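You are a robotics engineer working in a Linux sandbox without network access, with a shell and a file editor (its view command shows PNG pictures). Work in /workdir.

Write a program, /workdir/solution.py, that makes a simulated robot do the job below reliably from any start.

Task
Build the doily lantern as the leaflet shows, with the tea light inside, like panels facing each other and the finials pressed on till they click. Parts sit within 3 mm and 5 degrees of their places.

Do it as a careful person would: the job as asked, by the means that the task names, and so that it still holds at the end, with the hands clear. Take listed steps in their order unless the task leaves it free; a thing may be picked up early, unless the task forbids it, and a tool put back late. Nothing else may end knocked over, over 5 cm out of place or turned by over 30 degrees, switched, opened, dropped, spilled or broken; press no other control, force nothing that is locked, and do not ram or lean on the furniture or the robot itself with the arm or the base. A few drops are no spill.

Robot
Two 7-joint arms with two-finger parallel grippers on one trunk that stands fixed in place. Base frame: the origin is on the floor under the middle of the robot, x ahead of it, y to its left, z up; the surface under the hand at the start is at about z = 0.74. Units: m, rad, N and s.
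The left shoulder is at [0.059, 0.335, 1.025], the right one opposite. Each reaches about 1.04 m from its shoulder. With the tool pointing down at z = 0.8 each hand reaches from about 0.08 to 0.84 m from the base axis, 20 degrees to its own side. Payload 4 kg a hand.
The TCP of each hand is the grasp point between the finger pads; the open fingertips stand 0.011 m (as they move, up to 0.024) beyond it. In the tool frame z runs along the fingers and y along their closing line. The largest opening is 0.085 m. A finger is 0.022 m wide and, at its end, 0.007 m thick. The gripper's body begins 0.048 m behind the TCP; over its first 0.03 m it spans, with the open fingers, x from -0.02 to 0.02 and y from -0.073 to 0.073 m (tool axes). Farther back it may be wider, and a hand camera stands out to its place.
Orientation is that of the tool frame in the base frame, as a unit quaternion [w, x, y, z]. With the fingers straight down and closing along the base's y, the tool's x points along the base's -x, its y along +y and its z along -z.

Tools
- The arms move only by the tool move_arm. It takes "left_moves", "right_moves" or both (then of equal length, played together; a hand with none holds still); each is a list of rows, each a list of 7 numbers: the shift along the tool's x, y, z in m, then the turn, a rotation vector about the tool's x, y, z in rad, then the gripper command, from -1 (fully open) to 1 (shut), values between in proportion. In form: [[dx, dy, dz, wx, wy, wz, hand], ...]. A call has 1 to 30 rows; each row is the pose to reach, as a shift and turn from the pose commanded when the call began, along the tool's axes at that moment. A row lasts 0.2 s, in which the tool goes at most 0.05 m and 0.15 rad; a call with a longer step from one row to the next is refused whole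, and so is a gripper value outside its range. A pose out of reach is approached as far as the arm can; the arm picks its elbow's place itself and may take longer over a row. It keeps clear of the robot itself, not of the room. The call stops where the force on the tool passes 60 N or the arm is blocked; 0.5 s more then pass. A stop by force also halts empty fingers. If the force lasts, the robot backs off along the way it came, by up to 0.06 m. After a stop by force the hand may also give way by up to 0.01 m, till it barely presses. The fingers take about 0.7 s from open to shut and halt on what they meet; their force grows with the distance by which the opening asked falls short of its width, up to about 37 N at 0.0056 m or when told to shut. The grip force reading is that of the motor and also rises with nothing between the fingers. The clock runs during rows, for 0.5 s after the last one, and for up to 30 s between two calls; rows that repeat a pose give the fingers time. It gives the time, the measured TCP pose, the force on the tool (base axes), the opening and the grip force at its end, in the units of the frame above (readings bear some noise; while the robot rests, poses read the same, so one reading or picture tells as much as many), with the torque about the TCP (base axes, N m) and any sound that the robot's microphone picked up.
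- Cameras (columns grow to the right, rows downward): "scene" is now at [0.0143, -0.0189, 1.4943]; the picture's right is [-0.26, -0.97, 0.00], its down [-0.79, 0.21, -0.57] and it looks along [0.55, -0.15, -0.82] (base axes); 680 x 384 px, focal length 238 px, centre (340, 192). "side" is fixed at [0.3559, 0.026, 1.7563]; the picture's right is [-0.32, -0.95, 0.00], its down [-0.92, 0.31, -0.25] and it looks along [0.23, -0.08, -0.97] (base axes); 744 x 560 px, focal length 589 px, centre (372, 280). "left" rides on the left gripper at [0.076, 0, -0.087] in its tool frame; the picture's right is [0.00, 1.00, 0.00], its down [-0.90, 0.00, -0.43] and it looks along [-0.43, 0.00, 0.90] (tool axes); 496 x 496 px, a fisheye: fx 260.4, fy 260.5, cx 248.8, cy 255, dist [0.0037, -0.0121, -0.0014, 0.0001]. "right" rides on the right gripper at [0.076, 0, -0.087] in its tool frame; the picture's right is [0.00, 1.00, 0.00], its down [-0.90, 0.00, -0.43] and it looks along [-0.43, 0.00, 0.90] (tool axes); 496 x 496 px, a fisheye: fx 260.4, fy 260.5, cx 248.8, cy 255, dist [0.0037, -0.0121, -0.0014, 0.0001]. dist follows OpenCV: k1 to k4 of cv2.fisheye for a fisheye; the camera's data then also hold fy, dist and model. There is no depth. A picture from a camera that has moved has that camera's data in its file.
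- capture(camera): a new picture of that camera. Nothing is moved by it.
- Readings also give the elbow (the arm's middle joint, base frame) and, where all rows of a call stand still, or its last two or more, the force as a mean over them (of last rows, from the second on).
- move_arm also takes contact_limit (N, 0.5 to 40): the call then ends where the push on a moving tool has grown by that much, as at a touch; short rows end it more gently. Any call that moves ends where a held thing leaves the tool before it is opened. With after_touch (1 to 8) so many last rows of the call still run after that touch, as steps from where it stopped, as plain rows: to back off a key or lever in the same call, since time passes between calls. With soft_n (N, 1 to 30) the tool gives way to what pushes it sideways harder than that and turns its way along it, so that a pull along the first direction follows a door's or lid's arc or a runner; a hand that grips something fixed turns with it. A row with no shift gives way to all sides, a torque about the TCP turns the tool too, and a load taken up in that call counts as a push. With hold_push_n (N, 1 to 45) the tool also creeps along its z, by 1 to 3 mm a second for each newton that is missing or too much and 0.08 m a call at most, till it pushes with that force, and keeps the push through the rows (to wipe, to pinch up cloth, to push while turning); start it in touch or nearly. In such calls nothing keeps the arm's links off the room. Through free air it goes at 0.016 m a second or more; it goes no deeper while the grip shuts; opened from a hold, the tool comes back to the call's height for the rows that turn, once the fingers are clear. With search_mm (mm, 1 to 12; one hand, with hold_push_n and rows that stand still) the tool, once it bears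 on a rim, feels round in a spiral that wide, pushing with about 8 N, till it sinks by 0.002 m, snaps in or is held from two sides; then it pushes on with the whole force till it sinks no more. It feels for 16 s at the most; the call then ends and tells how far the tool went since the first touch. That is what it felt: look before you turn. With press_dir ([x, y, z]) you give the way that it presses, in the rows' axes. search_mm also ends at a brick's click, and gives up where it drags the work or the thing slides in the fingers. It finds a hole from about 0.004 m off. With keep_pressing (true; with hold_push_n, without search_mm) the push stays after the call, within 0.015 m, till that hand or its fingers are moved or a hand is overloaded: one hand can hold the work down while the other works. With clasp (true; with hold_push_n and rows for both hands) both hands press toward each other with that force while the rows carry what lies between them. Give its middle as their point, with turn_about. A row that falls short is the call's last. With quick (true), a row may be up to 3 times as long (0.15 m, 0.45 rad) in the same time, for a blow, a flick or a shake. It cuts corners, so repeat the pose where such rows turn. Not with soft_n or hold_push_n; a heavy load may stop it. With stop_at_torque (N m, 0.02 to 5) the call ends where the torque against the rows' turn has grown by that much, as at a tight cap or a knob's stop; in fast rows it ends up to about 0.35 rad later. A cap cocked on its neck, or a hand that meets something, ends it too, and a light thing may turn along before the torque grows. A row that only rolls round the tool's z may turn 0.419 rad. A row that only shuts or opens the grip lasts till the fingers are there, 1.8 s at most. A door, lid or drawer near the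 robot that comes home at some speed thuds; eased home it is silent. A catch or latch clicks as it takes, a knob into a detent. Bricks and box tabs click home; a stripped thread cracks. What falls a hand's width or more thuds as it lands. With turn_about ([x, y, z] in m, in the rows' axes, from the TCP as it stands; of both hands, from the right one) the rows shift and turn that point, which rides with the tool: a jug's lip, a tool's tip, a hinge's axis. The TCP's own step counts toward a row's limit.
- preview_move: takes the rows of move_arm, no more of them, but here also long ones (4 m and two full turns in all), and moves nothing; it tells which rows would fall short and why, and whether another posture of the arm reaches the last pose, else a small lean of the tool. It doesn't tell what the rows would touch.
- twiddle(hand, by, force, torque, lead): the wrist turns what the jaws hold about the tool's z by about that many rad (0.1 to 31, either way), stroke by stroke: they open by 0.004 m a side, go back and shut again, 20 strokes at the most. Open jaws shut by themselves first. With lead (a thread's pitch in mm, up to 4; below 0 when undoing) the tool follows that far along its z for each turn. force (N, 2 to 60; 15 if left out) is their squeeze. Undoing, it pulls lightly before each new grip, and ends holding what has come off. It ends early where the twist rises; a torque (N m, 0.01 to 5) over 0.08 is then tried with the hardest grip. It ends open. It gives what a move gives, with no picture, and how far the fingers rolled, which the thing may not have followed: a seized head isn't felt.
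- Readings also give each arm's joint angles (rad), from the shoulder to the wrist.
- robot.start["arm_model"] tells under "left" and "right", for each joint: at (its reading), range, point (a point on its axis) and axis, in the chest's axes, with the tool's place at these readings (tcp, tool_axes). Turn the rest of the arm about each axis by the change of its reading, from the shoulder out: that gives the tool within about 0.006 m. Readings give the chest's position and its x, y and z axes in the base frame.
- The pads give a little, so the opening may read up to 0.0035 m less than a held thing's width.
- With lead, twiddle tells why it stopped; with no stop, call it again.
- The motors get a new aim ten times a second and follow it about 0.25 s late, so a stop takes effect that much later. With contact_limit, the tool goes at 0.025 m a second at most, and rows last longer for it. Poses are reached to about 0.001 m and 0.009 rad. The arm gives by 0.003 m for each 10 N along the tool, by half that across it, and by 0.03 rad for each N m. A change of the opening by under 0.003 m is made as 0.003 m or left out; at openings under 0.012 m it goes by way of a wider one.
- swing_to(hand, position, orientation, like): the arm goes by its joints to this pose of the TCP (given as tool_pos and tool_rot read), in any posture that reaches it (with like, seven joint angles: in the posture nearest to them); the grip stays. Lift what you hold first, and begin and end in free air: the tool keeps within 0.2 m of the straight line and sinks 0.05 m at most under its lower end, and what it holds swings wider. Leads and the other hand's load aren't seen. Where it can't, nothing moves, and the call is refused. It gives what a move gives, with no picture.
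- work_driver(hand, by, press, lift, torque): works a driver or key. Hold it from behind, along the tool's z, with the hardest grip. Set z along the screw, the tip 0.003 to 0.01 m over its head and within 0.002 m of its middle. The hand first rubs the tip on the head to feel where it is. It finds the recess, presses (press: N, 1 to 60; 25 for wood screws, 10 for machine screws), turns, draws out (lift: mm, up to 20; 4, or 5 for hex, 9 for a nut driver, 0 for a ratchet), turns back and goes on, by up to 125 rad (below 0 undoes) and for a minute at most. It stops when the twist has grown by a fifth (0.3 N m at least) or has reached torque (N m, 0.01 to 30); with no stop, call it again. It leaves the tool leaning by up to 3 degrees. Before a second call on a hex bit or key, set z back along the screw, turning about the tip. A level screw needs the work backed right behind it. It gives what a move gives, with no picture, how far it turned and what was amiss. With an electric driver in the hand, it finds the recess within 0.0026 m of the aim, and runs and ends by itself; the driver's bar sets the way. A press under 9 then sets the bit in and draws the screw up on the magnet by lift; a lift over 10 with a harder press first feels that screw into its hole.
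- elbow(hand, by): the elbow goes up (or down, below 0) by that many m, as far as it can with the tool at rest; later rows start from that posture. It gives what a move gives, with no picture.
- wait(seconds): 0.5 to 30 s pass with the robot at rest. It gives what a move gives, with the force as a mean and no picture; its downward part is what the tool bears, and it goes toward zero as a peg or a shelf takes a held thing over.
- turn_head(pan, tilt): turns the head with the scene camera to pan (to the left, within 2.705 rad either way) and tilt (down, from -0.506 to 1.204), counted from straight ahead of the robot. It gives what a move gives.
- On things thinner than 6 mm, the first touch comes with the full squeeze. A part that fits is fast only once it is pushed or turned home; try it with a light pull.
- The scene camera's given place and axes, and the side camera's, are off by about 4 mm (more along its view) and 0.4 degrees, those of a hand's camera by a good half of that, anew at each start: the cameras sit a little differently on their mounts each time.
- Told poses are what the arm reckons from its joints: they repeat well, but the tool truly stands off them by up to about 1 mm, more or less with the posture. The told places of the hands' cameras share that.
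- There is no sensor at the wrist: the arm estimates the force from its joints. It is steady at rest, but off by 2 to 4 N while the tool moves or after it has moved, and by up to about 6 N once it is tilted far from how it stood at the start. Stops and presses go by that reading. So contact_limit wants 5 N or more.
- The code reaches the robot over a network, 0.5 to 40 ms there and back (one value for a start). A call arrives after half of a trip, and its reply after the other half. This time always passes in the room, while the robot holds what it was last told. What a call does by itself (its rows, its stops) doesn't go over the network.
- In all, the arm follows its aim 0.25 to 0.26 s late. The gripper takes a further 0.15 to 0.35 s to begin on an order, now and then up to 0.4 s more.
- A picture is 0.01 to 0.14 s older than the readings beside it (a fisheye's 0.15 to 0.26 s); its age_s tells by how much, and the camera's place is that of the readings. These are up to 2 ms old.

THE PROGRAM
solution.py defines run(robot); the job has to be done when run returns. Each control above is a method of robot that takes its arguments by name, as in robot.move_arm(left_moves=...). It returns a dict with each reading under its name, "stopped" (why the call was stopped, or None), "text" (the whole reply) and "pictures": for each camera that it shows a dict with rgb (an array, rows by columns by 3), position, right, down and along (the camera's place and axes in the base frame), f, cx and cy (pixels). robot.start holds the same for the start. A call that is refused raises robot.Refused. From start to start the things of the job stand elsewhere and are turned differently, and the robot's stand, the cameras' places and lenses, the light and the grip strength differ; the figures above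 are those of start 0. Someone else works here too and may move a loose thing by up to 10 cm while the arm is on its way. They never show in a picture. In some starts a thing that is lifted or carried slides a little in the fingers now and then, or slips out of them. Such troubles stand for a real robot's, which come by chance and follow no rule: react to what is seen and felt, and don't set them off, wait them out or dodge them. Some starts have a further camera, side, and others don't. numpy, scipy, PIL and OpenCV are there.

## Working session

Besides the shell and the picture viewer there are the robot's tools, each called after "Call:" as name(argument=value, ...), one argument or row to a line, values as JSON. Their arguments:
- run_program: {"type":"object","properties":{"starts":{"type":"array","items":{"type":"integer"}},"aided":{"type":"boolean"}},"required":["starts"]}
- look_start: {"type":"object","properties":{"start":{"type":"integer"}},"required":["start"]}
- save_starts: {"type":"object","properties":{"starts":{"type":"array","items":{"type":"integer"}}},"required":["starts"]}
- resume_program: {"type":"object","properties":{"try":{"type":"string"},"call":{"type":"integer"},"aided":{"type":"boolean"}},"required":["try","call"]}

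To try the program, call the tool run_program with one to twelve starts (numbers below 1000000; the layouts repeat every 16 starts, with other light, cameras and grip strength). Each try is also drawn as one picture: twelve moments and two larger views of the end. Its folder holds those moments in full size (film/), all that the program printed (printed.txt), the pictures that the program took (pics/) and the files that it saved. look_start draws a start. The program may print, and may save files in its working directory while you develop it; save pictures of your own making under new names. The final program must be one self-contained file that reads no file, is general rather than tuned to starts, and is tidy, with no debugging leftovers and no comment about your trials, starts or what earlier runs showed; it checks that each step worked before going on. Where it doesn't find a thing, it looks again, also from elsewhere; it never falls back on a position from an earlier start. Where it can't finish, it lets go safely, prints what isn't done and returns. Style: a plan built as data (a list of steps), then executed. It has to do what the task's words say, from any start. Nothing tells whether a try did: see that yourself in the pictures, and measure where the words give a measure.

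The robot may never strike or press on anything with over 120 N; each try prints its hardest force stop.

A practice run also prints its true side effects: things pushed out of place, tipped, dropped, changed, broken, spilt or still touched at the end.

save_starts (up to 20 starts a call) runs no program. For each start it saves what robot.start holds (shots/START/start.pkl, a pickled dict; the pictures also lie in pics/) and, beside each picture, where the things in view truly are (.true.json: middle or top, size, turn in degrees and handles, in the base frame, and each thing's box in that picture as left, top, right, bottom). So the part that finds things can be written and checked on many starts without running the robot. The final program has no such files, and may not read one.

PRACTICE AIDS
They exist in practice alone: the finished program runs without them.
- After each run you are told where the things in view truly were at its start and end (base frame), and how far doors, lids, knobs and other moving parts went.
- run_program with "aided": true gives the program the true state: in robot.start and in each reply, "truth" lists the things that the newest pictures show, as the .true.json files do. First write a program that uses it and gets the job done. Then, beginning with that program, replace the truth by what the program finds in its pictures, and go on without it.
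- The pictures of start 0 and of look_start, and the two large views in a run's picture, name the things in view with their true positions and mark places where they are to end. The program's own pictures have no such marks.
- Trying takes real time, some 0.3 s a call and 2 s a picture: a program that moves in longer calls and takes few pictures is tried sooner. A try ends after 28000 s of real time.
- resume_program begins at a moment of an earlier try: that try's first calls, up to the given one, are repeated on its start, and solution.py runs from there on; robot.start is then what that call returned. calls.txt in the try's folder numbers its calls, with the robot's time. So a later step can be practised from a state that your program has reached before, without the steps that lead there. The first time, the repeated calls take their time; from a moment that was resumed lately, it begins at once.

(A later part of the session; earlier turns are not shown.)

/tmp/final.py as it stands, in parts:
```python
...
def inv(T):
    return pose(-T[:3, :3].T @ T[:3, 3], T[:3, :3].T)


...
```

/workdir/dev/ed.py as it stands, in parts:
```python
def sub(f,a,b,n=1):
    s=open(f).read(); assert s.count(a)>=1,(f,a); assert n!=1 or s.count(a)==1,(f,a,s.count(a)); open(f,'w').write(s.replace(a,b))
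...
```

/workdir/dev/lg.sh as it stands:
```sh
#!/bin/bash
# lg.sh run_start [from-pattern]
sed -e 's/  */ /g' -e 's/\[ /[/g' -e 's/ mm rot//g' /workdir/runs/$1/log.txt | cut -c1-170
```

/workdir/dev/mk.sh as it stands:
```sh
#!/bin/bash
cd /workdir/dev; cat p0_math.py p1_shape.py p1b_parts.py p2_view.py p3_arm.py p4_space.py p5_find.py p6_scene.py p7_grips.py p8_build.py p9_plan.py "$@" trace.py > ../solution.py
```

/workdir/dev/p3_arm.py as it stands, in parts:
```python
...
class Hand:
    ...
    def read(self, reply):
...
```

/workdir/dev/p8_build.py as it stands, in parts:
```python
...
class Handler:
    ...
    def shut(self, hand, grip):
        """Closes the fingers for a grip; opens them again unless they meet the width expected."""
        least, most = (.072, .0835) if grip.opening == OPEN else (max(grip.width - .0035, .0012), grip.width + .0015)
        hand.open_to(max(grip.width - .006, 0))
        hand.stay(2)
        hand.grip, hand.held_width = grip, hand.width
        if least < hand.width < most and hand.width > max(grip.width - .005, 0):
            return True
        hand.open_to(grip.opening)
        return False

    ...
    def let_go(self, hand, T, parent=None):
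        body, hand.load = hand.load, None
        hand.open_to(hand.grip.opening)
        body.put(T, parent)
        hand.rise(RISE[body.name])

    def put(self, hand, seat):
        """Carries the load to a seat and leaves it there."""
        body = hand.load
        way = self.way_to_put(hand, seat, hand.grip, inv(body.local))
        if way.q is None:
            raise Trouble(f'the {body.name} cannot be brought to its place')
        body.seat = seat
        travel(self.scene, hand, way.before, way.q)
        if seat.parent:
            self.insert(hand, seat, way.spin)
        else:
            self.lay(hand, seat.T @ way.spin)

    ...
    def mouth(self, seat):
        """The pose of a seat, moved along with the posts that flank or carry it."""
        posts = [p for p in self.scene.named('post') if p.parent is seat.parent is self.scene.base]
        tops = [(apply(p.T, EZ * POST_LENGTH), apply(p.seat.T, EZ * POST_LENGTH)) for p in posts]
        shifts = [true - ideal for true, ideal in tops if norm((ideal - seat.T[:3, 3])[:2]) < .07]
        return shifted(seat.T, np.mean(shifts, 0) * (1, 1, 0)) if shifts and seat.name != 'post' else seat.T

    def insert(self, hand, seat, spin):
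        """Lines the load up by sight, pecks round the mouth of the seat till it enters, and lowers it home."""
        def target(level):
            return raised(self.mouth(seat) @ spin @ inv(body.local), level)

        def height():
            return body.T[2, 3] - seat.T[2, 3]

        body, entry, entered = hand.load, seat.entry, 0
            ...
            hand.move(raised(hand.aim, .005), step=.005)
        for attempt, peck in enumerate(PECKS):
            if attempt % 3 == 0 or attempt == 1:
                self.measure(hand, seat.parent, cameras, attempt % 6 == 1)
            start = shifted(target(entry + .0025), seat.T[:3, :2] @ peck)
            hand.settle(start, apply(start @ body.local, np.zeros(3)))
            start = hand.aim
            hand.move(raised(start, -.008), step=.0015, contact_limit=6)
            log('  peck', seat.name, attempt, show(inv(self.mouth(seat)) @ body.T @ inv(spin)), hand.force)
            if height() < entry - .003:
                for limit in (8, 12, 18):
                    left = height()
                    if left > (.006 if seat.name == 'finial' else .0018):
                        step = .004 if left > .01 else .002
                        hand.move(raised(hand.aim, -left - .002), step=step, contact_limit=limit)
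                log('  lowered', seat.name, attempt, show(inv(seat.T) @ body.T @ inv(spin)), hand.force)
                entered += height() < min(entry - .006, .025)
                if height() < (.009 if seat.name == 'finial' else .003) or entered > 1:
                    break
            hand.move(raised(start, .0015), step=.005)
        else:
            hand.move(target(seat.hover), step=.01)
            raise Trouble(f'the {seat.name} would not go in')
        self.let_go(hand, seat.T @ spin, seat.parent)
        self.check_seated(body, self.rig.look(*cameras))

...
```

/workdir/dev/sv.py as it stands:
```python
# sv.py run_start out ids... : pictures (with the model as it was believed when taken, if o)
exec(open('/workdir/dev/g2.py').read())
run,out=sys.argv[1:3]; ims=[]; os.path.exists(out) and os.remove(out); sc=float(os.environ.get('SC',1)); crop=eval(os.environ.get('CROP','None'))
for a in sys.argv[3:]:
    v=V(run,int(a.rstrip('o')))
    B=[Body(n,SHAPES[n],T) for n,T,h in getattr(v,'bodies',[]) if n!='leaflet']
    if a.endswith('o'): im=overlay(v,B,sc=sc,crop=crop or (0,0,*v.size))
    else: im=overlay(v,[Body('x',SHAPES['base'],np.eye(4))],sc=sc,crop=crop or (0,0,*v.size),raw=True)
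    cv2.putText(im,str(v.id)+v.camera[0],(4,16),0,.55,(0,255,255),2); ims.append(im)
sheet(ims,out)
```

View /tmp/a.png

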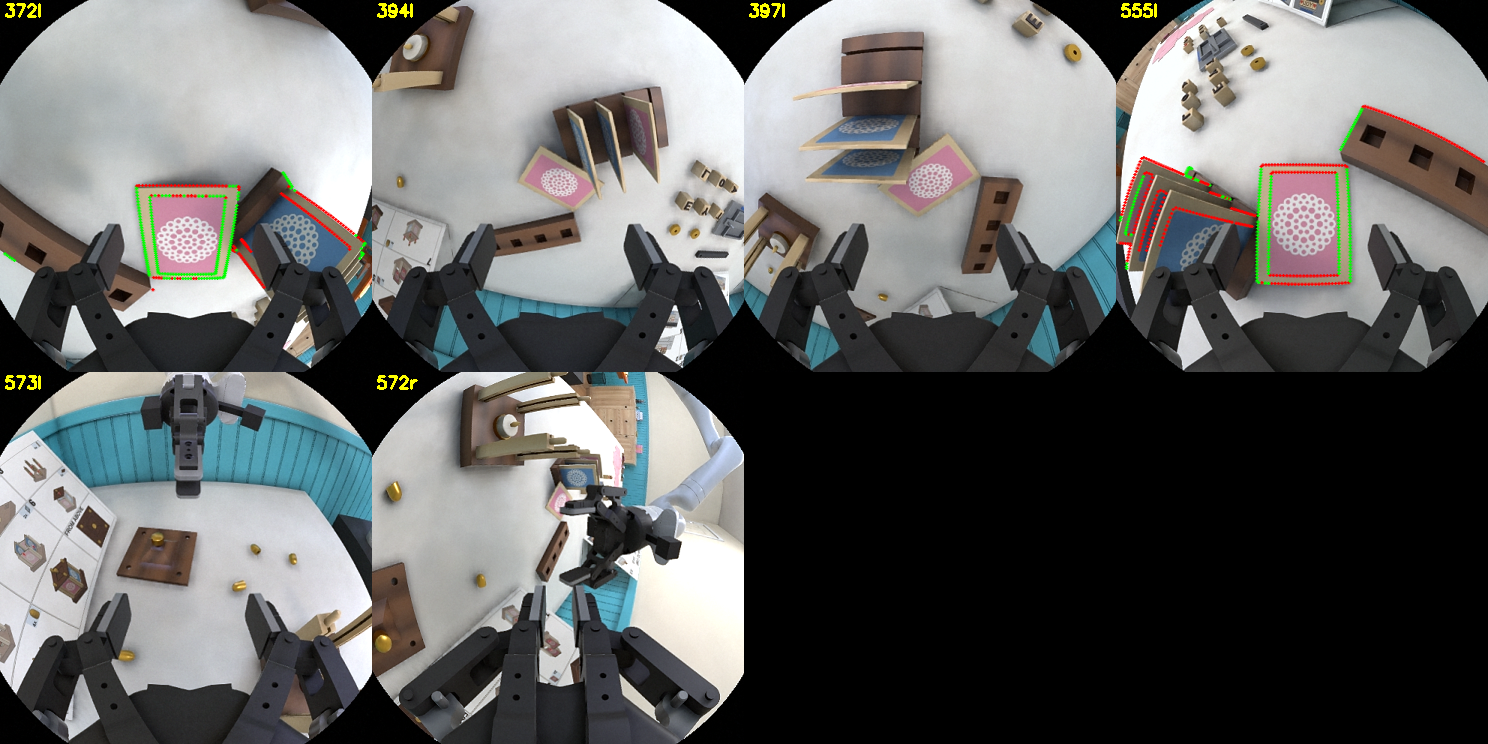

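```bash
cd /workdir; head -c 600 runs/028_start15/trace.txt; echo; grep -E "^(37[5-9]|38[01]|41[1-4]|56[0-5]) " runs/028_start15/trace.txt | cut -c1-330 | head -30; cat dev/p3_arm.py | sed -n '95,218p'
```

```text
LOG == find the parts
#1 t=3 R swing   -> p=[339.8, -378.5, 1100.2] F=[0.5, -0.2, -0.1] w=85.0 g=0.0 armgap min [349, 357, 349, 349] end [584, 584, 585, 584]
#2 t=8 L swing   -> p=[499.6, 110.7, 1051.4] F=[1.1, -1.3, -1.1] w=85.0 g=0.1 armgap min [456, 492, 471, 490] end [456, 492, 471, 490]
#3 look left
#4 t=11 L swing   -> p=[532.9, 40.4, 1051.2] F=[1.1, 0.2, 0.3] w=85.0 g=0.0 armgap min [438, 453, 446, 451] end [438, 453, 446, 451]
#5 look left
#6 t=23 L swing   -> p=[552.0, 82.4, 1049.1] F=[0.7, -0.5, -1.3] w=85.0 g=0.1 armgap min [436, 453, 444, 450] end [519, 519, 516, 508]
#7 look left

        self.load, self.grip, self.held_width = None, None, 0.0

    def read(self, reply):
        w, x, y, z = reply[self.name + '_tool_rot']
        self.T = pose(reply[self.name + '_tool_pos'], Rotation.from_quat([x, y, z, w]).as_matrix())
        self.q = np.array(reply[self.name + '_joint angles'])
        self.elbow = np.array(reply[self.name + '_elbow'])
        self.force = np.array(reply[self.name + '_ft_force'])  # dev
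        self.width = reply[self.name + '_width']
        if self.aim is None:
            self.aim = self.T

    def seen_at(self, view):
        return view.tools[self.name]

    def play(self, path, **options):
        """One call of move_arm through these poses."""
        steps = [inv(self.aim) @ T for T in path]
        rows = [[*map(float, D[:3, 3]), *map(float, rotvec(D)), self.command] for D in steps]
        reply = self.rig.call('move_arm', **{self.name + '_moves': rows}, **options)
        if 'hold_push_n' in options:
            self.aim = self.T
        elif reply['stopped']:
            line = [blend(A, B, s) for A, B in zip([self.aim] + path, path) for s in np.linspace(0, 1, 21)]
            self.aim = min(line, key=lambda T: norm(T[:3, 3] - self.T[:3, 3]))
        else:
            self.aim = path[-1]
        self.rig.check_loads()
        return reply

    def move(self, *poses, step=0.03, **options):
        """Goes straight through the poses; returns why it was stopped, or None."""
        path, last = [], self.aim
        for T in poses:
            distance, angle = gap(last, T)
            n = max(1, int(np.ceil(max(distance / step, angle / min(0.13, 4 * step)))))
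            path += [blend(last, T, (k + 1) / n) for k in range(n)]
            last = T
        for k in range(0, len(path), 30):
            stopped = self.play(path[k:k + 30], **options)['stopped']
            if stopped:
                return stopped

    def settle(self, T, point):
        """Goes to a pose. As the joints move in steps, it tries slight leans until a carried point is on the spot."""
        misses = [np.zeros(3)]
        for sway in SWAYS:
            self.move(shifted(about(point, turn(sway, 0.25 * DEG)) @ T, -np.mean(misses, 0)))
            miss = apply(self.T @ inv(T), point) - point
            misses.append(miss + np.mean(misses, 0))
            if norm(miss[:2]) < 0.35 * MM:
                break
        log('    settle', len(misses) - 1, (miss * 1000).round(1))

    def stay(self, n=1, **options):
        return self.play([self.aim] * n, **options)

    def open_to(self, width):
        self.command = float(np.clip(1 - 2 * width / OPEN, -1, 1))
        self.stay()

    def rise(self, height):
        """Goes straight up by as much of the height as the arm can."""
        for h in np.linspace(height, 0, 4, endpoint=False):
            if self.kinematics.inverse(raised(self.aim, h))[3].max() > 0:
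                return self.move(raised(self.aim, h), step=.01, contact_limit=10)

    def swing(self, T, q):
        """Goes by the joints to a pose, in the posture nearest to q."""
        x, y, z, w = map(float, Rotation.from_matrix(T[:3, :3]).as_quat())
        stopped = self.rig.call('swing_to', hand=self.name, position=[float(v) for v in T[:3, 3]],
                                orientation=[w, x, y, z], like=[float(v) for v in q])['stopped']
        self.aim = self.T if stopped else T
        self.rig.check_loads()
        if stopped:
            raise Trouble(f'the {self.name} arm was stopped on its way: {stopped}')


class Rig:
    """The robot: both hands and the cameras."""

    def __init__(self, robot):
        self.robot, self.clicks, start = robot, 0, robot.start
        chest = pose(start['chest position'], np.array(start['chest axes']).T)
        self.hands = {n: Hand(self, n, start['arm_model'][n], chest) for n in ('left', 'right')}
        self.left, self.right = self.hands['left'], self.hands['right']
        self.left.other, self.right.other = self.right, self.left
        self.take(start)

    def take(self, reply):
        for hand in self.hands.values():
            hand.read(reply)

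    def call(self, control, **arguments):
        try:
            reply = getattr(self.robot, control)(**arguments)
        except self.robot.Refused as reason:
            raise Refusal(f'a move was refused: {reason}') from None
        self.take(reply)
        self.clicks += any(line.startswith('heard') and ('snap' in line or 'click' in line)
                           for line in reply['text'].splitlines())
        return reply

    def check_loads(self):
        for hand in self.hands.values():
            body = hand.load
            if body and hand.width < max(hand.held_width - 0.004, 0.0012):
                hand.load = None
                body.put(body.T)
                raise Astray(body, 'slipped out of the fingers')

    def look(self, *cameras):
        """One view from the camera of each hand named."""
        tools = {n: h.T for n, h in self.hands.items()}
        widths = {n: h.width for n, h in self.hands.items()}
        views = []
        for camera in cameras:
            hand = self.hands[camera]
            view = View(self.robot.capture(camera=camera)['pictures'][camera], hand.mount, tools, widths)
            view.camera = camera  # dev
            tools[camera] = hand.T = pose(hand.T[:3, 3], view.told @ inv(LENS))
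            view.told = hand.T @ LENS
            views.append(view)
        return views
```

```bash
cd /workdir; grep -E "^#(37[5-9]|38[01]|41[1-4]|44[1-4]|50[0-2]|53[0-2]|56[0-5]|571|588|589|590) " runs/028_start15/trace.txt | cut -c1-230 | sed 's/armgap.*//' ; grep -E "^#(35[3-8]|37[7-9]|38[0-3]) " runs/028_start8/trace.txt | cut -c1-230 | sed 's/armgap.*//'
```

```text
#375 t=767 L move_ n1 d=[0.0, 0.0, 0.0]  -> p=[652.0, 183.5, 772.8] F=[-0.6, -1.1, 0.1] w=85.0 g=0.0 
#376 t=768 L move_ n2 d=[-0.0, 0.0, 7.0] {'contact_limit': 8} -> p=[650.0, 184.4, 765.9] F=[0.2, 0.0, 1.0] w=85.0 g=0.0 
#377 t=769 L move_ n6 d=[-0.0, -0.0, 5.0] {'contact_limit': 5} -> p=[649.4, 184.4, 763.3] F=[2.0, -0.5, 2.4] w=85.4 g=0.5 
#378 t=771 L move_ n1 d=[0.0, 0.0, 0.0]  -> p=[650.6, 184.0, 764.5] F=[1.7, -1.8, 3.7] w=76.8 g=2.0 
#379 t=772 L move_ n2 d=[0.0, 0.0, 0.0]  -> p=[650.7, 184.0, 764.4] F=[1.9, -1.6, 3.4] w=76.8 g=1.4 
#380 t=773 L move_ n1 d=[0.0, 0.0, 0.0]  -> p=[650.6, 184.0, 764.5] F=[-0.1, -1.0, -0.6] w=85.0 g=0.1 
#381 t=774 L move_ n2 d=[0.1, 0.0, -45.0]  -> p=[660.9, 181.3, 804.7] F=[-0.4, -0.3, -1.8] w=85.0 g=0.1 
#411 t=865 L move_ n6 d=[0.0, -0.0, 5.0] {'contact_limit': 5} -> p=[645.4, 183.8, 763.6] F=[1.6, -1.0, 3.2] w=85.0 g=0.4 
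#412 t=866 L move_ n1 d=[0.0, 0.0, 0.0]  -> p=[646.7, 183.4, 765.2] F=[3.2, -1.4, 3.2] w=76.8 g=2.6 
#413 t=867 L move_ n2 d=[0.0, 0.0, 0.0]  -> p=[646.6, 183.4, 765.3] F=[3.1, -1.2, 3.2] w=76.8 g=1.8 
#414 t=868 L move_ n1 d=[0.0, 0.0, 0.0]  -> p=[646.4, 183.4, 765.3] F=[2.0, -0.7, -1.8] w=85.0 g=0.1 
#441 t=953 L move_ n6 d=[-0.0, -0.0, 5.0] {'contact_limit': 5} -> p=[643.4, 185.0, 763.7] F=[2.9, -0.1, 1.9] w=85.4 g=0.9 
#442 t=954 L move_ n1 d=[0.0, 0.0, 0.0]  -> p=[644.5, 184.2, 765.4] F=[1.2, -1.6, 4.1] w=76.8 g=1.6 
#443 t=955 L move_ n2 d=[0.0, 0.0, 0.0]  -> p=[644.5, 184.2, 765.4] F=[1.2, -1.9, 3.7] w=76.8 g=1.9 
#444 t=957 L move_ n1 d=[0.0, 0.0, 0.0]  -> p=[644.4, 184.3, 765.5] F=[-0.6, -0.8, -1.2] w=85.0 g=0.0 
#500 t=1112 R move_ n1 d=[0.0, 0.0, 0.0]  -> p=[650.0, 200.6, 769.1] F=[2.6, 0.2, 3.0] w=76.8 g=2.0 
#501 t=1113 R move_ n2 d=[0.0, 0.0, 0.0]  -> p=[649.9, 200.6, 769.1] F=[2.5, 0.1, 2.9] w=76.8 g=1.4 
#502 t=1114 R move_ n1 d=[0.0, 0.0, 0.0]  -> p=[649.4, 200.5, 769.3] F=[1.9, 2.4, -1.5] w=85.0 g=0.1 
#530 t=1209 R move_ n1 d=[0.0, 0.0, 0.0]  -> p=[646.1, 204.0, 769.3] F=[1.5, 2.3, 2.4] w=76.8 g=0.5 
#531 t=1210 R move_ n2 d=[0.0, 0.0, 0.0]  -> p=[646.1, 204.0, 769.3] F=[1.4, 2.2, 2.3] w=76.8 g=0.5 
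#532 t=1211 R move_ n1 d=[0.0, 0.0, 0.0]  -> p=[645.2, 204.8, 767.7] F=[1.4, 3.5, 1.9] w=85.0 g=0.0 
#560 t=1295 L move_ n6 d=[-3.2, 0.0, 3.8] {'contact_limit': 5} -> p=[642.2, 205.4, 768.1] F=[0.4, -1.9, 2.2] w=85.4 g=0.5 
#561 t=1296 L move_ n1 d=[0.0, 0.0, 0.0]  -> p=[641.9, 204.0, 769.9] F=[-1.2, -1.6, -2.1] w=74.1 g=0.4 stopped in row 1 (left hand): the held thing left the tool; the commanded pose is now the measured one
#562 t=1297 L move_ n2 d=[0.0, 0.0, 0.0]  -> p=[642.0, 204.1, 769.9] F=[-1.1, -1.3, -2.5] w=77.2 g=0.1 
#563 t=1299 L move_ n5 d=[15.5, -6.0, -18.5]  -> p=[643.5, 204.3, 794.4] F=[1.4, 0.2, -2.4] w=77.2 g=0.1 
#564 t=1300 L move_ n2 d=[12.3, -6.0, -14.6]  -> p=[643.0, 204.0, 814.5] F=[-0.6, -0.6, -1.9] w=77.2 g=0.1 
#565 t=1302 R move_ n1 d=[0.0, 0.0, 0.0]  -> p=[340.3, -378.5, 1100.3] F=[0.5, -1.8, -0.3] w=17.9 g=0.2 
#571 t=1324 R swing   -> p=[650.3, -197.2, 944.3] F=[0.5, 3.0, -2.3] w=18.3 g=0.1 
#588 t=1361 L move_ n1 d=[2.4, 0.7, 0.9]  -> p=[503.6, 340.1, 831.3] F=[2.2, -0.4, -2.8] w=77.2 g=0.1 
#589 t=1363 L move_ n6 d=[6.9, 0.1, 4.0] {'contact_limit': 6} -> p=[503.5, 339.9, 823.8] F=[2.1, 0.2, -4.7] w=77.2 g=0.0 
#590 t=1364 L move_ n5 d=[8.2, 0.1, 4.8] {'contact_limit': 8} -> p=[504.1, 339.8, 814.1] F=[1.9, 0.3, -3.2] w=77.2 g=0.0 
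#353 t=804 L move_ n1 d=[0.0, 0.0, 0.0]  -> p=[852.6, 179.2, 768.2] F=[-0.4, -0.3, 0.4] w=85.2 g=0.1 
#354 t=805 L move_ n2 d=[-4.4, 0.0, 5.4] {'contact_limit': 8} -> p=[852.7, 179.0, 760.8] F=[-0.7, -1.4, 1.4] w=85.2 g=0.0 
#355 t=807 L move_ n5 d=[-3.1, -0.0, 3.9] {'contact_limit': 5} -> p=[852.6, 179.0, 757.1] F=[-1.4, -0.7, 3.3] w=85.2 g=0.1 
#356 t=808 L move_ n1 d=[0.0, 0.0, 0.0]  -> p=[853.7, 180.2, 759.6] F=[0.8, 0.8, 5.2] w=76.8 g=1.1 
#357 t=809 L move_ n2 d=[0.0, 0.0, 0.0]  -> p=[853.7, 180.1, 759.6] F=[0.7, 0.6, 5.1] w=76.8 g=1.4 
#358 t=810 L move_ n1 d=[0.0, 0.0, 0.0]  -> p=[853.4, 180.3, 759.5] F=[0.5, -0.7, 0.9] w=85.2 g=0.2 
#377 t=850 L move_ n1 d=[-0.2, -0.0, -0.1]  -> p=[849.7, 173.9, 764.5] F=[0.5, -0.7, 0.8] w=85.2 g=0.0 
#378 t=851 L move_ n2 d=[4.5, -0.0, 5.4] {'contact_limit': 8} -> p=[849.7, 173.9, 758.2] F=[1.2, -0.6, 0.3] w=85.2 g=0.0 
#379 t=853 L move_ n6 d=[3.2, 0.0, 3.8] {'contact_limit': 5} -> p=[849.8, 173.3, 755.8] F=[-0.9, -0.2, 3.8] w=85.2 g=0.2 
#380 t=855 L move_ n1 d=[0.0, 0.0, 0.0]  -> p=[851.4, 173.9, 756.8] F=[0.4, -0.1, 5.5] w=82.1 g=18.4 
#381 t=856 L move_ n2 d=[0.0, 0.0, 0.0]  -> p=[851.3, 173.9, 756.8] F=[0.4, -0.1, 5.7] w=82.1 g=18.4 
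#382 t=857 L move_ n5 d=[-16.0, -0.1, -19.2]  -> p=[849.7, 173.6, 777.6] F=[1.2, -1.8, -1.1] w=82.1 g=18.7 
#383 t=858 L move_ n2 d=[-12.8, -0.1, -15.3]  -> p=[850.4, 173.1, 798.2] F=[0.0, -1.2, -0.8] w=82.1 g=18.4 
```

```bash
cd /workdir; cat > /tmp/gg.py <<'E'
import re,glob,collections
H=collections.Counter(); odd=[]
for f in sorted(glob.glob('/workdir/runs/02[3-8]_start*/trace.txt')):
    prev={}
    for l in open(f):
        m=re.match(r'#(\d+) t=\d+ ([LR]) .* w=([\d.]+) g=([\d.]+)',l)
        if m:
            n,h,w,g=int(m[1]),m[2],float(m[3]),float(m[4])
            H[int(g//2*2)]+=1
            if h in prev and prev[h][1]>10 and g<10 and abs(w-prev[h][0])<4 and w>1.2: odd.append((f.split('/')[-2],n,prev[h],w,g,l[l.find('stopped'):][:50] if 'stopped' in l else ''))
            if 3<g<12: odd.append(('mid',f.split('/')[-2],n,w,g))
            prev[h]=(w,g)
print(sorted(H.items()))
print(len(odd))
for o in odd[:40]: print(o)
E
python /tmp/gg.py; grep -h -o "left the tool.*" runs/02[3-8]_start*/trace.txt | cut -c1-30 | sort | uniq -c; cat dev/drop.py | head -50
```

```text
[(0, 9545), (2, 5), (6, 3), (8, 1), (12, 20), (14, 78), (16, 289), (18, 574), (20, 1056), (22, 1360), (24, 1343), (26, 966), (28, 808), (30, 893), (32, 1018), (34, 321), (36, 182), (38, 128), (40, 1), (42, 7)]
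15
('027_start1', 575, (81.9, 23.2), 85.2, 0.1, '')
('027_start13', 355, (82.0, 21.6), 85.2, 0.0, '')
('027_start13', 497, (82.0, 21.4), 85.2, 0.0, '')
('mid', '027_start3', 702, 74.5, 7.1)
('mid', '027_start3', 703, 74.5, 6.9)
('mid', '027_start3', 734, 75.7, 7.9)
('mid', '027_start3', 735, 75.7, 8.3)
('027_start3', 833, (81.9, 20.6), 85.0, 0.0, '')
('027_start7', 412, (82.0, 18.9), 85.1, 0.0, '')
('028_start1', 363, (81.9, 27.6), 85.2, 0.0, '')
('028_start10', 370, (81.9, 29.4), 85.3, 0.0, '')
('028_start3', 515, (81.9, 18.5), 85.0, 0.1, '')
('028_start3', 644, (81.9, 17.8), 85.0, 0.1, '')
('028_start5', 314, (82.0, 21.7), 85.2, 0.0, '')
('028_start8', 399, (82.1, 18.3), 85.2, 0.1, '')
     20 left the tool; the commanded p

# ---- dev harness: opens the fingers on the way, to practise recovery
DROPS = dict(globals().get('DROPS', {}))
_rng = []
_follow, _put = follow, Handler.put
_armed = [None]
def _put2(self, hand, seat):
    if not _rng: _rng.append(np.random.default_rng(int(abs(self.rig.robot.start['pictures']['scene']['position'][0]) * 1e6) + globals().get('SALT', 0)))
    n = hand.load.name
    want = DROPS.get(n, 0)
    _armed[0] = None
    if want > 0 and _rng[0].uniform() < min(want, 1) * globals().get('ODDS', 1):
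        DROPS[n] = want - 1
        _armed[0] = (hand, hand.T[:3, 3].copy(), _rng[0].uniform(.1, .95) * norm(hand.load.middle - seat.middle))
    try: return _put(self, hand, seat)
    finally: _armed[0] = None
def _follow2(hand, a, b, T, splits=5):
    if _armed[0] and _armed[0][0] is hand and hand.load:
        _, p0, d = _armed[0]
        Q = np.linspace(a, b, 21); P = hand.kinematics.forward(Q)[2]
        far = np.nonzero(norm((P[:, :3, 3] - p0)[:, :2]) > d)[0]
        if len(far):
            _armed[0] = None; k = max(far[0], 1)
            _follow(hand, a, Q[k], P[k], splits)
            if globals().get('FLIP') and hand.load.name in FLIP:
                hand.rise(.05); hand.move(about(hand.aim[:3, 3], turn(hand.aim[:3, 1], _rng[0].choice([-.5, .7]))) @ hand.aim)
            log('INJECT drop', hand.load.name, hand.load.middle)
            c = hand.command; hand.open_to(hand.grip.opening); hand.stay(3); hand.command = c; hand.stay(3)
            log('INJECT did not fall')
            return _follow(hand, Q[k], b, T, splits)
    return _follow(hand, a, b, T, splits)
follow, Handler.put = _follow2, _put2
def run(robot):
    builder = Builder(robot)
    for k, (title, action, *arguments) in enumerate(PLAN):
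        log('==', title)
        try:
            builder.perform(action, arguments)
        except Trouble as trouble:
            builder.give_up(); builder.lost = []; builder.scene.lids = []
            print(f'FAILED {title}: {trouble}')
            if 'tea' not in title: return
```

```bash
cd /workdir; dev/lg.sh 028_start10 | grep -v " match " | grep -B12 -A6 "came along" | grep -v -e settle | cut -c1-180 | head -70
```

```text
[414 76s] measure pink panel 0.94 [-0.23 0.13 0.83] [0.04 -0.06 -0.19] | 0.82 [-0.45 0.36 0.04] [-0. 0.05 0.09]
[418 77s] measure pink panel 0.97 [0.07 0.07 -0.21] [0.03 -0.08 -0.02] | 0.85 [-0.09 -0.15 -0.07] [-0.03 0.03 0.03]
[422 77s] peck pink panel 0 [0.51 0.42 104.9 ] [0.16 0.21 -0.19] [1.5 1.6 -0.7]
[423 77s] lowered pink panel 0 [-0.2 0.27 0.4 ] [0.16 0.21 -0.19] [-0.6 2. 5.2]
[427 77s] placed pink panel 0.50 [0. 0.14 -0.85] [-0.24 -0.1 0.14] 
[427 77s] == slide in a blue panel
[427 77s] choose blue panel ('left', 2) 0.56
[433 78s] confirm blue panel 0.91 0.75 [0.31 1.17 0.15] [-0.15 0.14 0.42]
[439 78s] rack standing 0.53 hanging 0.74 risen 8.8 [1.56 0.87 0.12] [0.03 -0. 0.21]
[442 78s] rack standing 0.49 hanging 0.74 risen 8.2 [1.05 1.68 -0.02] [-0.01 0. 0.13]
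[445 78s] rack standing 0.57 hanging 0.71 risen 8.4 [1.61 0.92 0.12] [0.03 -0. 0.22]
[448 78s] TROUBLE the panel rack came along with a blue panel
[458 79s] review post rack [-0.37 -1.17 -0.14] [-0. -0. 0.08]
[458 81s] refound panel rack [0.546 0.148 0.749] [545.99 147.93 740.05] [0.01 0.01 20.85] 0.80
[458 81s] choose blue panel ('right', 2) 0.75
[462 81s] confirm blue panel 0.57 0.68 [-0.12 1.18 0.1 ] [0.02 -0.01 -1.11]
[468 81s] rack standing 0.63 hanging 0.82 risen 8.2 [0.88 2.49 0.08] [0.04 -0. -1.14]
[471 82s] rack standing 0.58 hanging 0.84 risen 8.4 [1.13 2.13 0.09] [0.01 -0. -1.36]
[474 82s] rack standing 0.66 hanging 0.77 risen 6.9 [1.02 2.07 0.01] [0.02 0. -1.18]
[477 82s] TROUBLE the panel rack came along with a blue panel
[488 83s] review post rack [0.27 0.57 0.03] [0. -0.01 -0.07]
[488 84s] refound panel rack [0.548 0.151 0.749] [547.6 150.94 740.15] [0.01 -0.01 19.26] 0.78
[488 85s] choose blue panel ('left', 3) 0.42
[491 85s] confirm blue panel 0.83 0.37 [-0.14 -1.63 -0.15] [3.46 0.03 -0.24]
[491 85s] TROUBLE the panel rack is not where it was
[501 85s] review post rack [0.57 -0.71 -0.06] [-0.01 -0. 0.05]
```

```bash
cd /workdir; dev/lg.sh 028_start3 | grep -v " match " | grep -B5 -A1 "missed by" | grep -v -e settle -e review | cut -c1-180 | head -40; dev/lg.sh 027_start3 | grep -v " match " | grep -E "^\[(69[0-9]|7[0-4][0-9]) " | cut -c1-160 | head -20
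```

```text
[37 17s] TROUBLE the finial slipped out of the fingers
[47 19s] refound finial [0.535 -0.416 0.748] [540.32 -406.2 747.82] [90.99 45.83 -82.7 ] 0.87
[53 20s] refound finial [0.536 -0.416 0.748] [541.46 -406.79 748.08] [87.46 61.53 -96.02] 0.91
[53 22s] choose finial ('left', 19) 1.5
[58 23s] confirm finial 0.98 0.98 [-0.04 -0.91 -1.23] [-0.01 -0. -0. ]
[64 23s] TROUBLE the finial was missed by the grip
--
[156 39s] refound tea light [0.535 -0.197 0.759] [551.7 -205.19 758.97] [59.85 -86.64 -92.09] 0.70
[162 42s] refound tea light [0.535 -0.197 0.759] [551.85 -205.65 759.01] [-16.69 -89.45 -25.37] 0.70
[162 42s] choose tea light None 3
[162 42s] choose tea light ('right', 9) 0.52
[165 43s] confirm tea light 0.77 0.77 [-0.06 0.46 0.38] [-1.07 -0.11 0. ]
[171 43s] TROUBLE the tea light was missed by the grip
[181 46s] refound tea light [0.535 -0.197 0.759] [551.2 -206.12 758.91] [-112.02 34.17 114.83] 0.68
[187 49s] refound tea light [0.536 -0.196 0.759] [552.01 -205.28 759.09] [-111.41 34.95 114.28] 0.69
[187 49s] choose tea light None 3
[187 49s] choose tea light ('right', 8) 0.67
[190 49s] confirm tea light 0.57 0.57 [-0.04 -0.17 0.72] [0.21 -0.02 -0. ]
[196 49s] TROUBLE the tea light was missed by the grip
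[206 52s] refound tea light [0.53 -0.205 0.759] [545.68 -214.7 759.02] [-89.21 -34.31 58.73] 0.68
[212 55s] refound tea light [0.53 -0.205 0.759] [545.52 -214.77 759.05] [46.12 -92.87 -87.91] 0.69
[212 55s] choose tea light None 3
[212 55s] choose tea light ('left', 8) 1.05
[216 55s] confirm tea light 0.55 0.55 [0.83 -0.07 -0.19] [0.03 0.33 -0. ]
[222 55s] TROUBLE the tea light was missed by the grip
[693 305s] refound pink panel [0.41 0.073 0.752] [383.76 120.23 751.15] [-15.44 108.39 -102.98] 0.88
[693 305s] choose pink panel None inf
[693 306s] choose pink panel ('right', 36) 1.37
[696 306s] confirm pink panel 0.93 0.93 [-0.19 -0.03 0.3 ] [0.05 0.22 0.01]
[699 306s] settle 1 [-0.2 -0.1 0.1]
[701 306s] table [-0.24 0.2 2.1 ] [0.25 0.05 -0.25] [-0.7 -0.1 2.6]
[705 306s] TROUBLE the pink panel was missed by the grip
[716 310s] refound pink panel [0.409 0.071 0.752] [381.81 117.91 751.16] [-15.02 107.96 -101.76] 0.91
[723 315s] refound pink panel [0.409 0.071 0.752] [382.36 118.32 751.48] [-15.99 108.21 -102.54] 0.89
[723 315s] choose pink panel None 3
[723 315s] choose pink panel ('left', 37) 1.37
[728 316s] confirm pink panel 0.96 0.96 [0.39 0.01 -1.12] [-0.07 -0.12 0. ]
[731 316s] settle 1 [-0.1 -0.2 0.7]
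[733 316s] table [-0.5 -0.13 1.9 ] [-0.04 0.09 0.06] [-0.4 -0.7 0.5]
[737 316s] TROUBLE the pink panel was missed by the grip
[747 320s] refound pink panel [0.407 0.069 0.75 ] [379.62 116.4 749.71] [90.6 13.04 33.87] 0.92
```

```bash
cd /workdir/dev; export OMP_NUM_THREADS=1; ls ../runs/028_start10/*.pkl | sed 's/.*\/v//;s/_.*//' | awk '$1>425 && $1<520' | tr '\n' ' '; SC=1 python sv.py 028_start10 /tmp/a.png 433o 439o 458 462o 468o 491o; ../dev/lg.sh 028_start10 | grep -v " match " | sed -n '/^\[501 /,$p' | head -12 | cut -c1-170; grep -E "^#(43[3-9]|44[0-2]) " ../runs/028_start10/trace.txt | sed 's/armgap.*//' | cut -c1-200
```

```text
426 427 433 439 442 445 452 455 458 462 468 471 474 482 485 488 491 495 498 501 504 507 510 516 519 [501 85s] review post rack [0.57 -0.71 -0.06] [-0.01 -0. 0.05]
[501 88s] refound panel rack [0.547 0.15 0.749] [547.13 150.44 740.39] [-0. -0. 19.38] 0.74
[507 92s] refound panel rack [0.547 0.15 0.749] [547.19 150.5 740.38] [0.03 0.03 19.38] 0.79
[507 92s] choose blue panel ('left', 2) 1.24
[510 92s] confirm blue panel 0.99 0.74 [-0.54 -1.34 -0.11] [0.05 0.01 0. ]
[516 92s] rack standing 0.55 hanging 0.77 risen 7.6 [0.83 -0.28 -0.03] [-0. -0. -0.15]
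[519 93s] rack standing 0.52 hanging 0.80 risen 8.6 [0.76 -0.29 0.01] [-0.01 -0. -0.08]
[522 93s] rack standing 0.58 hanging 0.68 risen 8.0 [0.42 -0.07 0.1 ] [0.02 -0. -0.21]
[529 94s] slips 0.98 0.98 [0.04 0.03 0.01] [0.03 -0.04 -0.05]
[529 94s] measure blue panel 0.98 [-0.85 0.06 0.39] [0.06 0.02 -0.38] | 0.77 [0.48 0.3 0.24] [-0. -0.03 -0.06]
[533 95s] measure blue panel 0.98 [0.02 0.03 0.01] [0.01 0.06 -0.03] | 0.76 [0.42 0.07 0.34] [-0. 0.01 -0.02]
[540 95s] settle 7 [-0.3 0.4 -0. ]
#433 look left
#434 t=850 L move_ n1 d=[-0.6, 1.5, 4.9]  -> p=[565.3, 101.5, 891.8] F=[0.4, 0.5, 0.7] w=18.1 g=0.1 
#435 t=852 L move_ n7 d=[0.0, 0.0, 35.0] {'contact_limit': 8} -> p=[565.7, 100.4, 856.3] F=[1.0, 0.1, -0.4] w=18.1 g=0.0 
#436 t=854 L move_ n1 d=[0.0, 0.0, 0.0]  -> p=[565.7, 100.4, 857.5] F=[0.9, 0.5, -1.3] w=2.7 g=33.7 
#437 t=855 L move_ n2 d=[0.0, 0.0, 0.0]  -> p=[565.6, 100.5, 857.5] F=[0.9, 0.5, -1.3] w=2.7 g=33.4 
#438 t=857 L move_ n10 d=[0.0, -4.0, -19.9]  -> p=[567.2, 97.4, 877.1] F=[0.6, -0.4, -3.5] w=2.7 g=33.7 
#439 look left
#440 t=860 L move_ n11 d=[0.0, 0.4, 20.0] {'contact_limit': 8} -> p=[567.0, 97.5, 857.6] F=[-1.0, -0.3, 3.2] w=2.7 g=34.2 
#441 t=863 L move_ n10 d=[-0.0, -3.5, -20.0]  -> p=[568.7, 94.6, 876.7] F=[0.2, -0.1, -3.6] w=2.7 g=33.0 
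#442 look left
```

View /tmp/a.png

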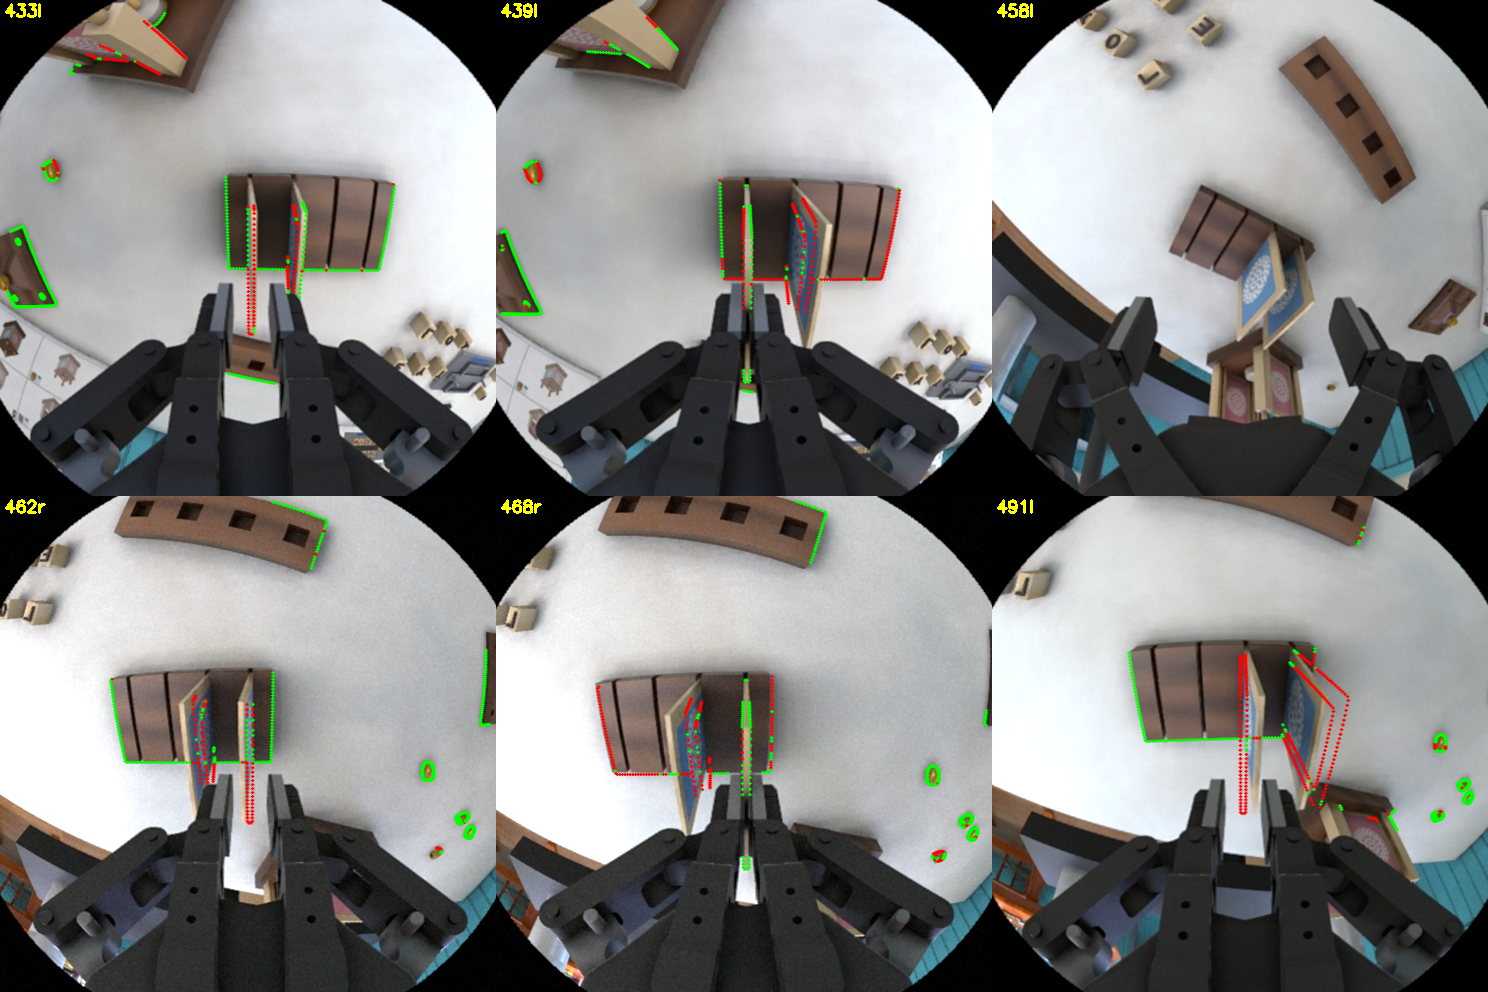

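```bash
cd /workdir; for d in runs/0{1[3-9],2[0-8]}_start*; do [ -f $d/trace.txt ] && dev/lg.sh $(basename $d) 2>/dev/null | grep "rack standing" | awk -v d=$(basename $d) '{s=$5;h=$7;r=$9; if (h>s+.03 && r>3) print d,$1,s,h,r}'; done; for d in runs/02[3-8]_start*; do dev/lg.sh $(basename $d) | grep -E "confirm (pink|blue)" | awk -v d=$(basename $d) '{ if ($7<.72 || $6<.72) print d,$0}'; done | cut -c1-140; cat dev/lg.sh
```

```text
013_start10 [96 0.67 0.92 5.8
013_start10 [137 0.66 0.85 5.7
013_start10 [174 0.61 0.87 5.7
013_start10 [211 0.85 0.99 4.1
013_start11 [77 0.90 0.96 3.3
013_start11 [116 0.69 0.88 6.3
013_start11 [119 0.66 0.83 6.5
013_start11 [122 0.69 0.85 7.0
013_start11 [145 0.60 0.86 7.1
013_start11 [148 0.63 0.83 6.1
013_start11 [151 0.69 0.85 6.6
013_start11 [174 0.67 0.87 6.9
013_start11 [177 0.56 0.84 6.7
013_start11 [180 0.67 0.87 6.9
013_start11 [203 0.69 0.88 6.4
013_start11 [206 0.69 0.84 5.6
013_start11 [239 0.61 0.73 5.7
013_start11 [271 0.86 0.98 5.5
013_start12 [117 0.69 0.89 6.6
013_start12 [120 0.66 0.81 6.5
013_start12 [123 0.64 0.84 7.0
013_start12 [146 0.63 0.87 7.4
013_start12 [149 0.70 0.84 6.2
013_start12 [152 0.61 0.89 6.9
013_start12 [175 0.60 0.86 7.4
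013_start12 [178 0.67 0.90 6.8
013_start12 [181 0.68 0.88 6.9
013_start12 [204 0.70 0.80 6.6
013_start12 [244 0.64 0.74 4.9
013_start12 [275 0.93 0.98 4.4
013_start13 [81 0.71 0.96 5.3
013_start13 [116 0.67 0.90 5.3
013_start13 [146 0.58 0.92 4.4
013_start6 [79 0.70 0.88 4.8
013_start6 [120 0.68 0.74 8.1
013_start6 [169 0.61 0.78 3.9
013_start6 [929 0.65 0.80 3.1
013_start7 [79 0.89 0.98 4.2
013_start7 [110 0.67 0.87 5.9
013_start7 [191 0.59 0.81 4.7
013_start8 [83 0.85 0.97 4.0
013_start8 [123 0.81 0.90 3.9
013_start8 [164 0.67 0.96 4.1
013_start8 [197 0.96 1.00 3.4
013_start9 [65 0.68 0.95 4.8
013_start9 [105 0.54 0.73 6.8
013_start9 [108 0.59 0.73 6.9
013_start9 [111 0.56 0.77 7.3
013_start9 [134 0.59 0.86 5.9
013_start9 [167 0.59 0.90 6.3
013_start9 [170 0.59 0.90 5.8
013_start9 [214 0.63 0.84 6.8
013_start9 [217 0.69 0.88 6.3
013_start9 [220 0.67 0.87 7.2
013_start9 [243 0.57 0.84 7.2
013_start9 [246 0.63 0.86 6.8
013_start9 [249 0.57 0.81 7.3
013_start9 [272 0.68 0.83 6.6
013_start9 [275 0.55 0.87 6.8
013_start9 [278 0.56 0.80 7.5
013_start9 [301 0.70 0.88 5.7
013_start9 [351 0.68 0.89 5.8
019_start16 [202 0.82 0.86 5.7
023_start27 [113 0.83 0.91 4.3
024_start32 [241 0.80 0.87 22.2
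028_start10 [439 0.53 0.74 8.8
028_start10 [442 0.49 0.74 8.2
028_start10 [445 0.57 0.71 8.4
028_start10 [468 0.63 0.82 8.2
028_start10 [471 0.58 0.84 8.4
028_start10 [474 0.66 0.77 6.9
028_start10 [516 0.55 0.77 7.6
028_start10 [519 0.52 0.80 8.6
028_start10 [522 0.58 0.68 8.0
026_start38 [252 42s] confirm pink panel 0.62 0.87 [-0.66 -0.78 -0.13] [-0.01 0.07 0.11]
027_start1 [532 181s] confirm pink panel 0.09 0.09 [0.99 -0.28 -0.03] [0.04 0.15 0. ]
027_start1 [600 199s] confirm pink panel 0.07 0.02 [-1.81 0.12 0.01] [3.17 0.31 -0.12]
027_start3 [997 484s] confirm pink panel 0.15 0.15 [0. 0. -0.] [-0. 0. -0.01]
027_start6 [463 81s] confirm blue panel 0.71 0.99 [-0.36 -0.24 -0.05] [-0.01 0.16 0.15]
028_start10 [462 81s] confirm blue panel 0.57 0.68 [-0.12 1.18 0.1 ] [0.02 -0.01 -1.11]
028_start10 [491 85s] confirm blue panel 0.83 0.37 [-0.14 -1.63 -0.15] [3.46 0.03 -0.24]
028_start10 [551 96s] confirm blue panel 0.54 0.97 [0.7 1.76 -0.02] [-0.42 -0.04 -1.55]
028_start10 [609 117s] confirm blue panel 0.15 0.15 [0. -0.27 0. ] [0.56 0. -0. ]
028_start10 [633 127s] confirm blue panel 0.58 0.58 [0.01 -0.94 -0.19] [-0.35 0. 0. ]
028_start5 [446 75s] confirm blue panel 0.64 0.64 [0.01 0.53 0.03] [0.3 0. 0. ]
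#!/bin/bash
# lg.sh run_start [from-pattern]
sed -e 's/  */ /g' -e 's/\[ /[/g' -e 's/ mm rot//g' /workdir/runs/$1/log.txt | cut -c1-170
```

```bash
cd /workdir/dev; export OMP_NUM_THREADS=1; cat ed.py; cat > /tmp/e.py <<'E'
exec(open('ed.py').read())
# grip force
sub('p3_arm.py',"""        self.width = reply[self.name + '_width']
""","""        self.width, self.squeeze = reply[self.name + '_width'], reply[self.name + '_grasp_force']
""")
sub('p3_arm.py',"""            if body and hand.width < max(hand.held_width - 0.004, 0.0012):""",
"""            if body and (hand.width < max(hand.held_width - 0.004, 0.0012) or hand.squeeze < LEAST_SQUEEZE):""")
sub('p8_build.py',"""        if least < hand.width < most and hand.width > max(grip.width - .005, 0):""","""        if least < hand.width < most and hand.squeeze > 2 * LEAST_SQUEEZE:""")
# frame of a symmetric part
sub('p8_build.py',"""            self.insert(hand, seat, way.spin)
""","""            body.local = body.local @ inv(way.spin)
            self.insert(hand, seat)
""")
sub('p8_build.py',"def insert(self, hand, seat, spin):","def insert(self, hand, seat):")
sub('p8_build.py',"self.mouth(seat) @ spin @ inv(body.local)","self.mouth(seat) @ inv(body.local)")
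sub('p8_build.py',"@ body.T @ inv(spin)), hand.force)","@ body.T), hand.force)",2)
sub('p8_build.py',"self.let_go(hand, seat.T @ spin, seat.parent)","self.let_go(hand, seat.T, seat.parent)")
E
python /tmp/e.py; sed -n 1,12p p3_arm.py; grep -n "^OPEN\|^PAD\|^SKIN\|^LENS\|^SWAYS" p*.py; grep -n "def fit" -A48 p2_view.py
```

```text
def sub(f,a,b,n=1):
    s=open(f).read(); assert s.count(a)>=1,(f,a); assert n!=1 or s.count(a)==1,(f,a,s.count(a)); open(f,'w').write(s.replace(a,b))
def between(f,a,b,new):
    s=open(f).read(); i=s.index(a); j=s.index(b,i) if b else len(s); open(f,'w').write(s[:i]+new+s[j:])
# ---------------------------------------------------------------- the arms

SWAYS = [(0, 0, 0), (1, 0, 0), (0, 1, 0), (-1, 0, 0), (0, -1, 0), (1, 1, 0), (-1, -1, 0)]


class Trouble(Exception):
    """A step did not go as planned."""


class Refusal(Trouble):
    """The robot would not make a move."""

p1_shape.py:6:SKIN = 0.03 * MM
p1b_parts.py:58:LENS = pose((0.0758, 0, -0.0874), rotation(EY * -25.5 * DEG) @ rotation(EZ * 90 * DEG))
p1b_parts.py:59:OPEN = 0.085
p1b_parts.py:60:PAD = 0.011
p1b_parts.py:61:OPEN_PADS = Shape(*[box(.0106, sorted((s * .0425, s * .0496)), (-.0295, .008), BLACK, spacing=1.5 * MM)
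p3_arm.py:3:SWAYS = [(0, 0, 0), (1, 0, 0), (0, 1, 0), (-1, 0, 0), (0, -1, 0), (1, 1, 0), (-1, -1, 0)]
210:def fit(views, free, scene, anchors=(), bands=(6, 4, 2.5, 2)):
211-    """Fits poses to the edges in the views.
212-
213-    free maps bodies, mounts and views to their spread; anchors are bodies whose edges count
214-    although they stay. Returns for each body how many samples of its outline were found and expected.
215-    """
216-    items = list(free)
217-    slot = {item: slice(6 * i, 6 * i + 6) for i, item in enumerate(items)}
218-    start = {item: item.local.copy() for item in items}
219-    prior = block_diag(*free.values())
220-    bodies = [b for b in items if isinstance(b, Body)] + list(anchors)
221-    scene = list(scene) + [b for b in bodies if b not in scene]
222-    for band in bands:
223-        found = [(v, b) + find_edges(v, b, scene, band) for v in views for b in bodies]
224-        found = [f for f in found if len(f[2])]
225-        for scale in (band / 2, band / 3, band / 4, band / 4):
226-            drift = np.concatenate([np.r_[D[:3, 3], rotvec(D)] for D in (inv(start[i]) @ i.local for i in items)])
227-            H, g = prior, prior @ drift
228-            tally = {b: np.zeros(2) for b in bodies}
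229-            for view, body, local, normal, target, weight in found:
230-                T = body.seen_at(view)
231-                points = apply(T, local)
232-                moved = view.project(points + 1e-6 * np.vstack([np.zeros(3), np.eye(3)])[:, None])
233-                miss = np.sum((moved[0] - target) * normal, 1)
234-                gradient = np.sum((moved[1:] - moved[0]) * normal, 2).T / 1e-6
235-                J = np.zeros((len(miss), len(g)))
236-                for item in set(body.lineage()).intersection(slot):
237-                    J[:, slot[item]] = screw_rows(item.seen_at(view), points, gradient)
238-                for item in {view, view.mount}.intersection(slot):
239-                    J[:, slot[item]] = -screw_rows(view.T, points, gradient)
240-                w = weight / (1 + (miss / scale) ** 2) ** 2
241-                H, g = H + J.T @ (J * w[:, None]), g + J.T @ (w * miss)
242-                tally[body] += np.sum((weight > 0.1) / (1 + miss ** 4)), len(miss)
243-            delta = -np.linalg.solve(H, g)
244-            for item in items:
245-                d = delta[slot[item]]
246-                item.local = item.local @ pose(d[:3], rotation(d[3:]))
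247-    return tally
248-
249-
250-def share(tally, *bodies):
251-    """The share of the bodies' outlines that a fit has found."""
252-    found, expected = np.sum([tally[b] for b in bodies], 0)
253-    return found / max(expected, 8)
254-
255-
```

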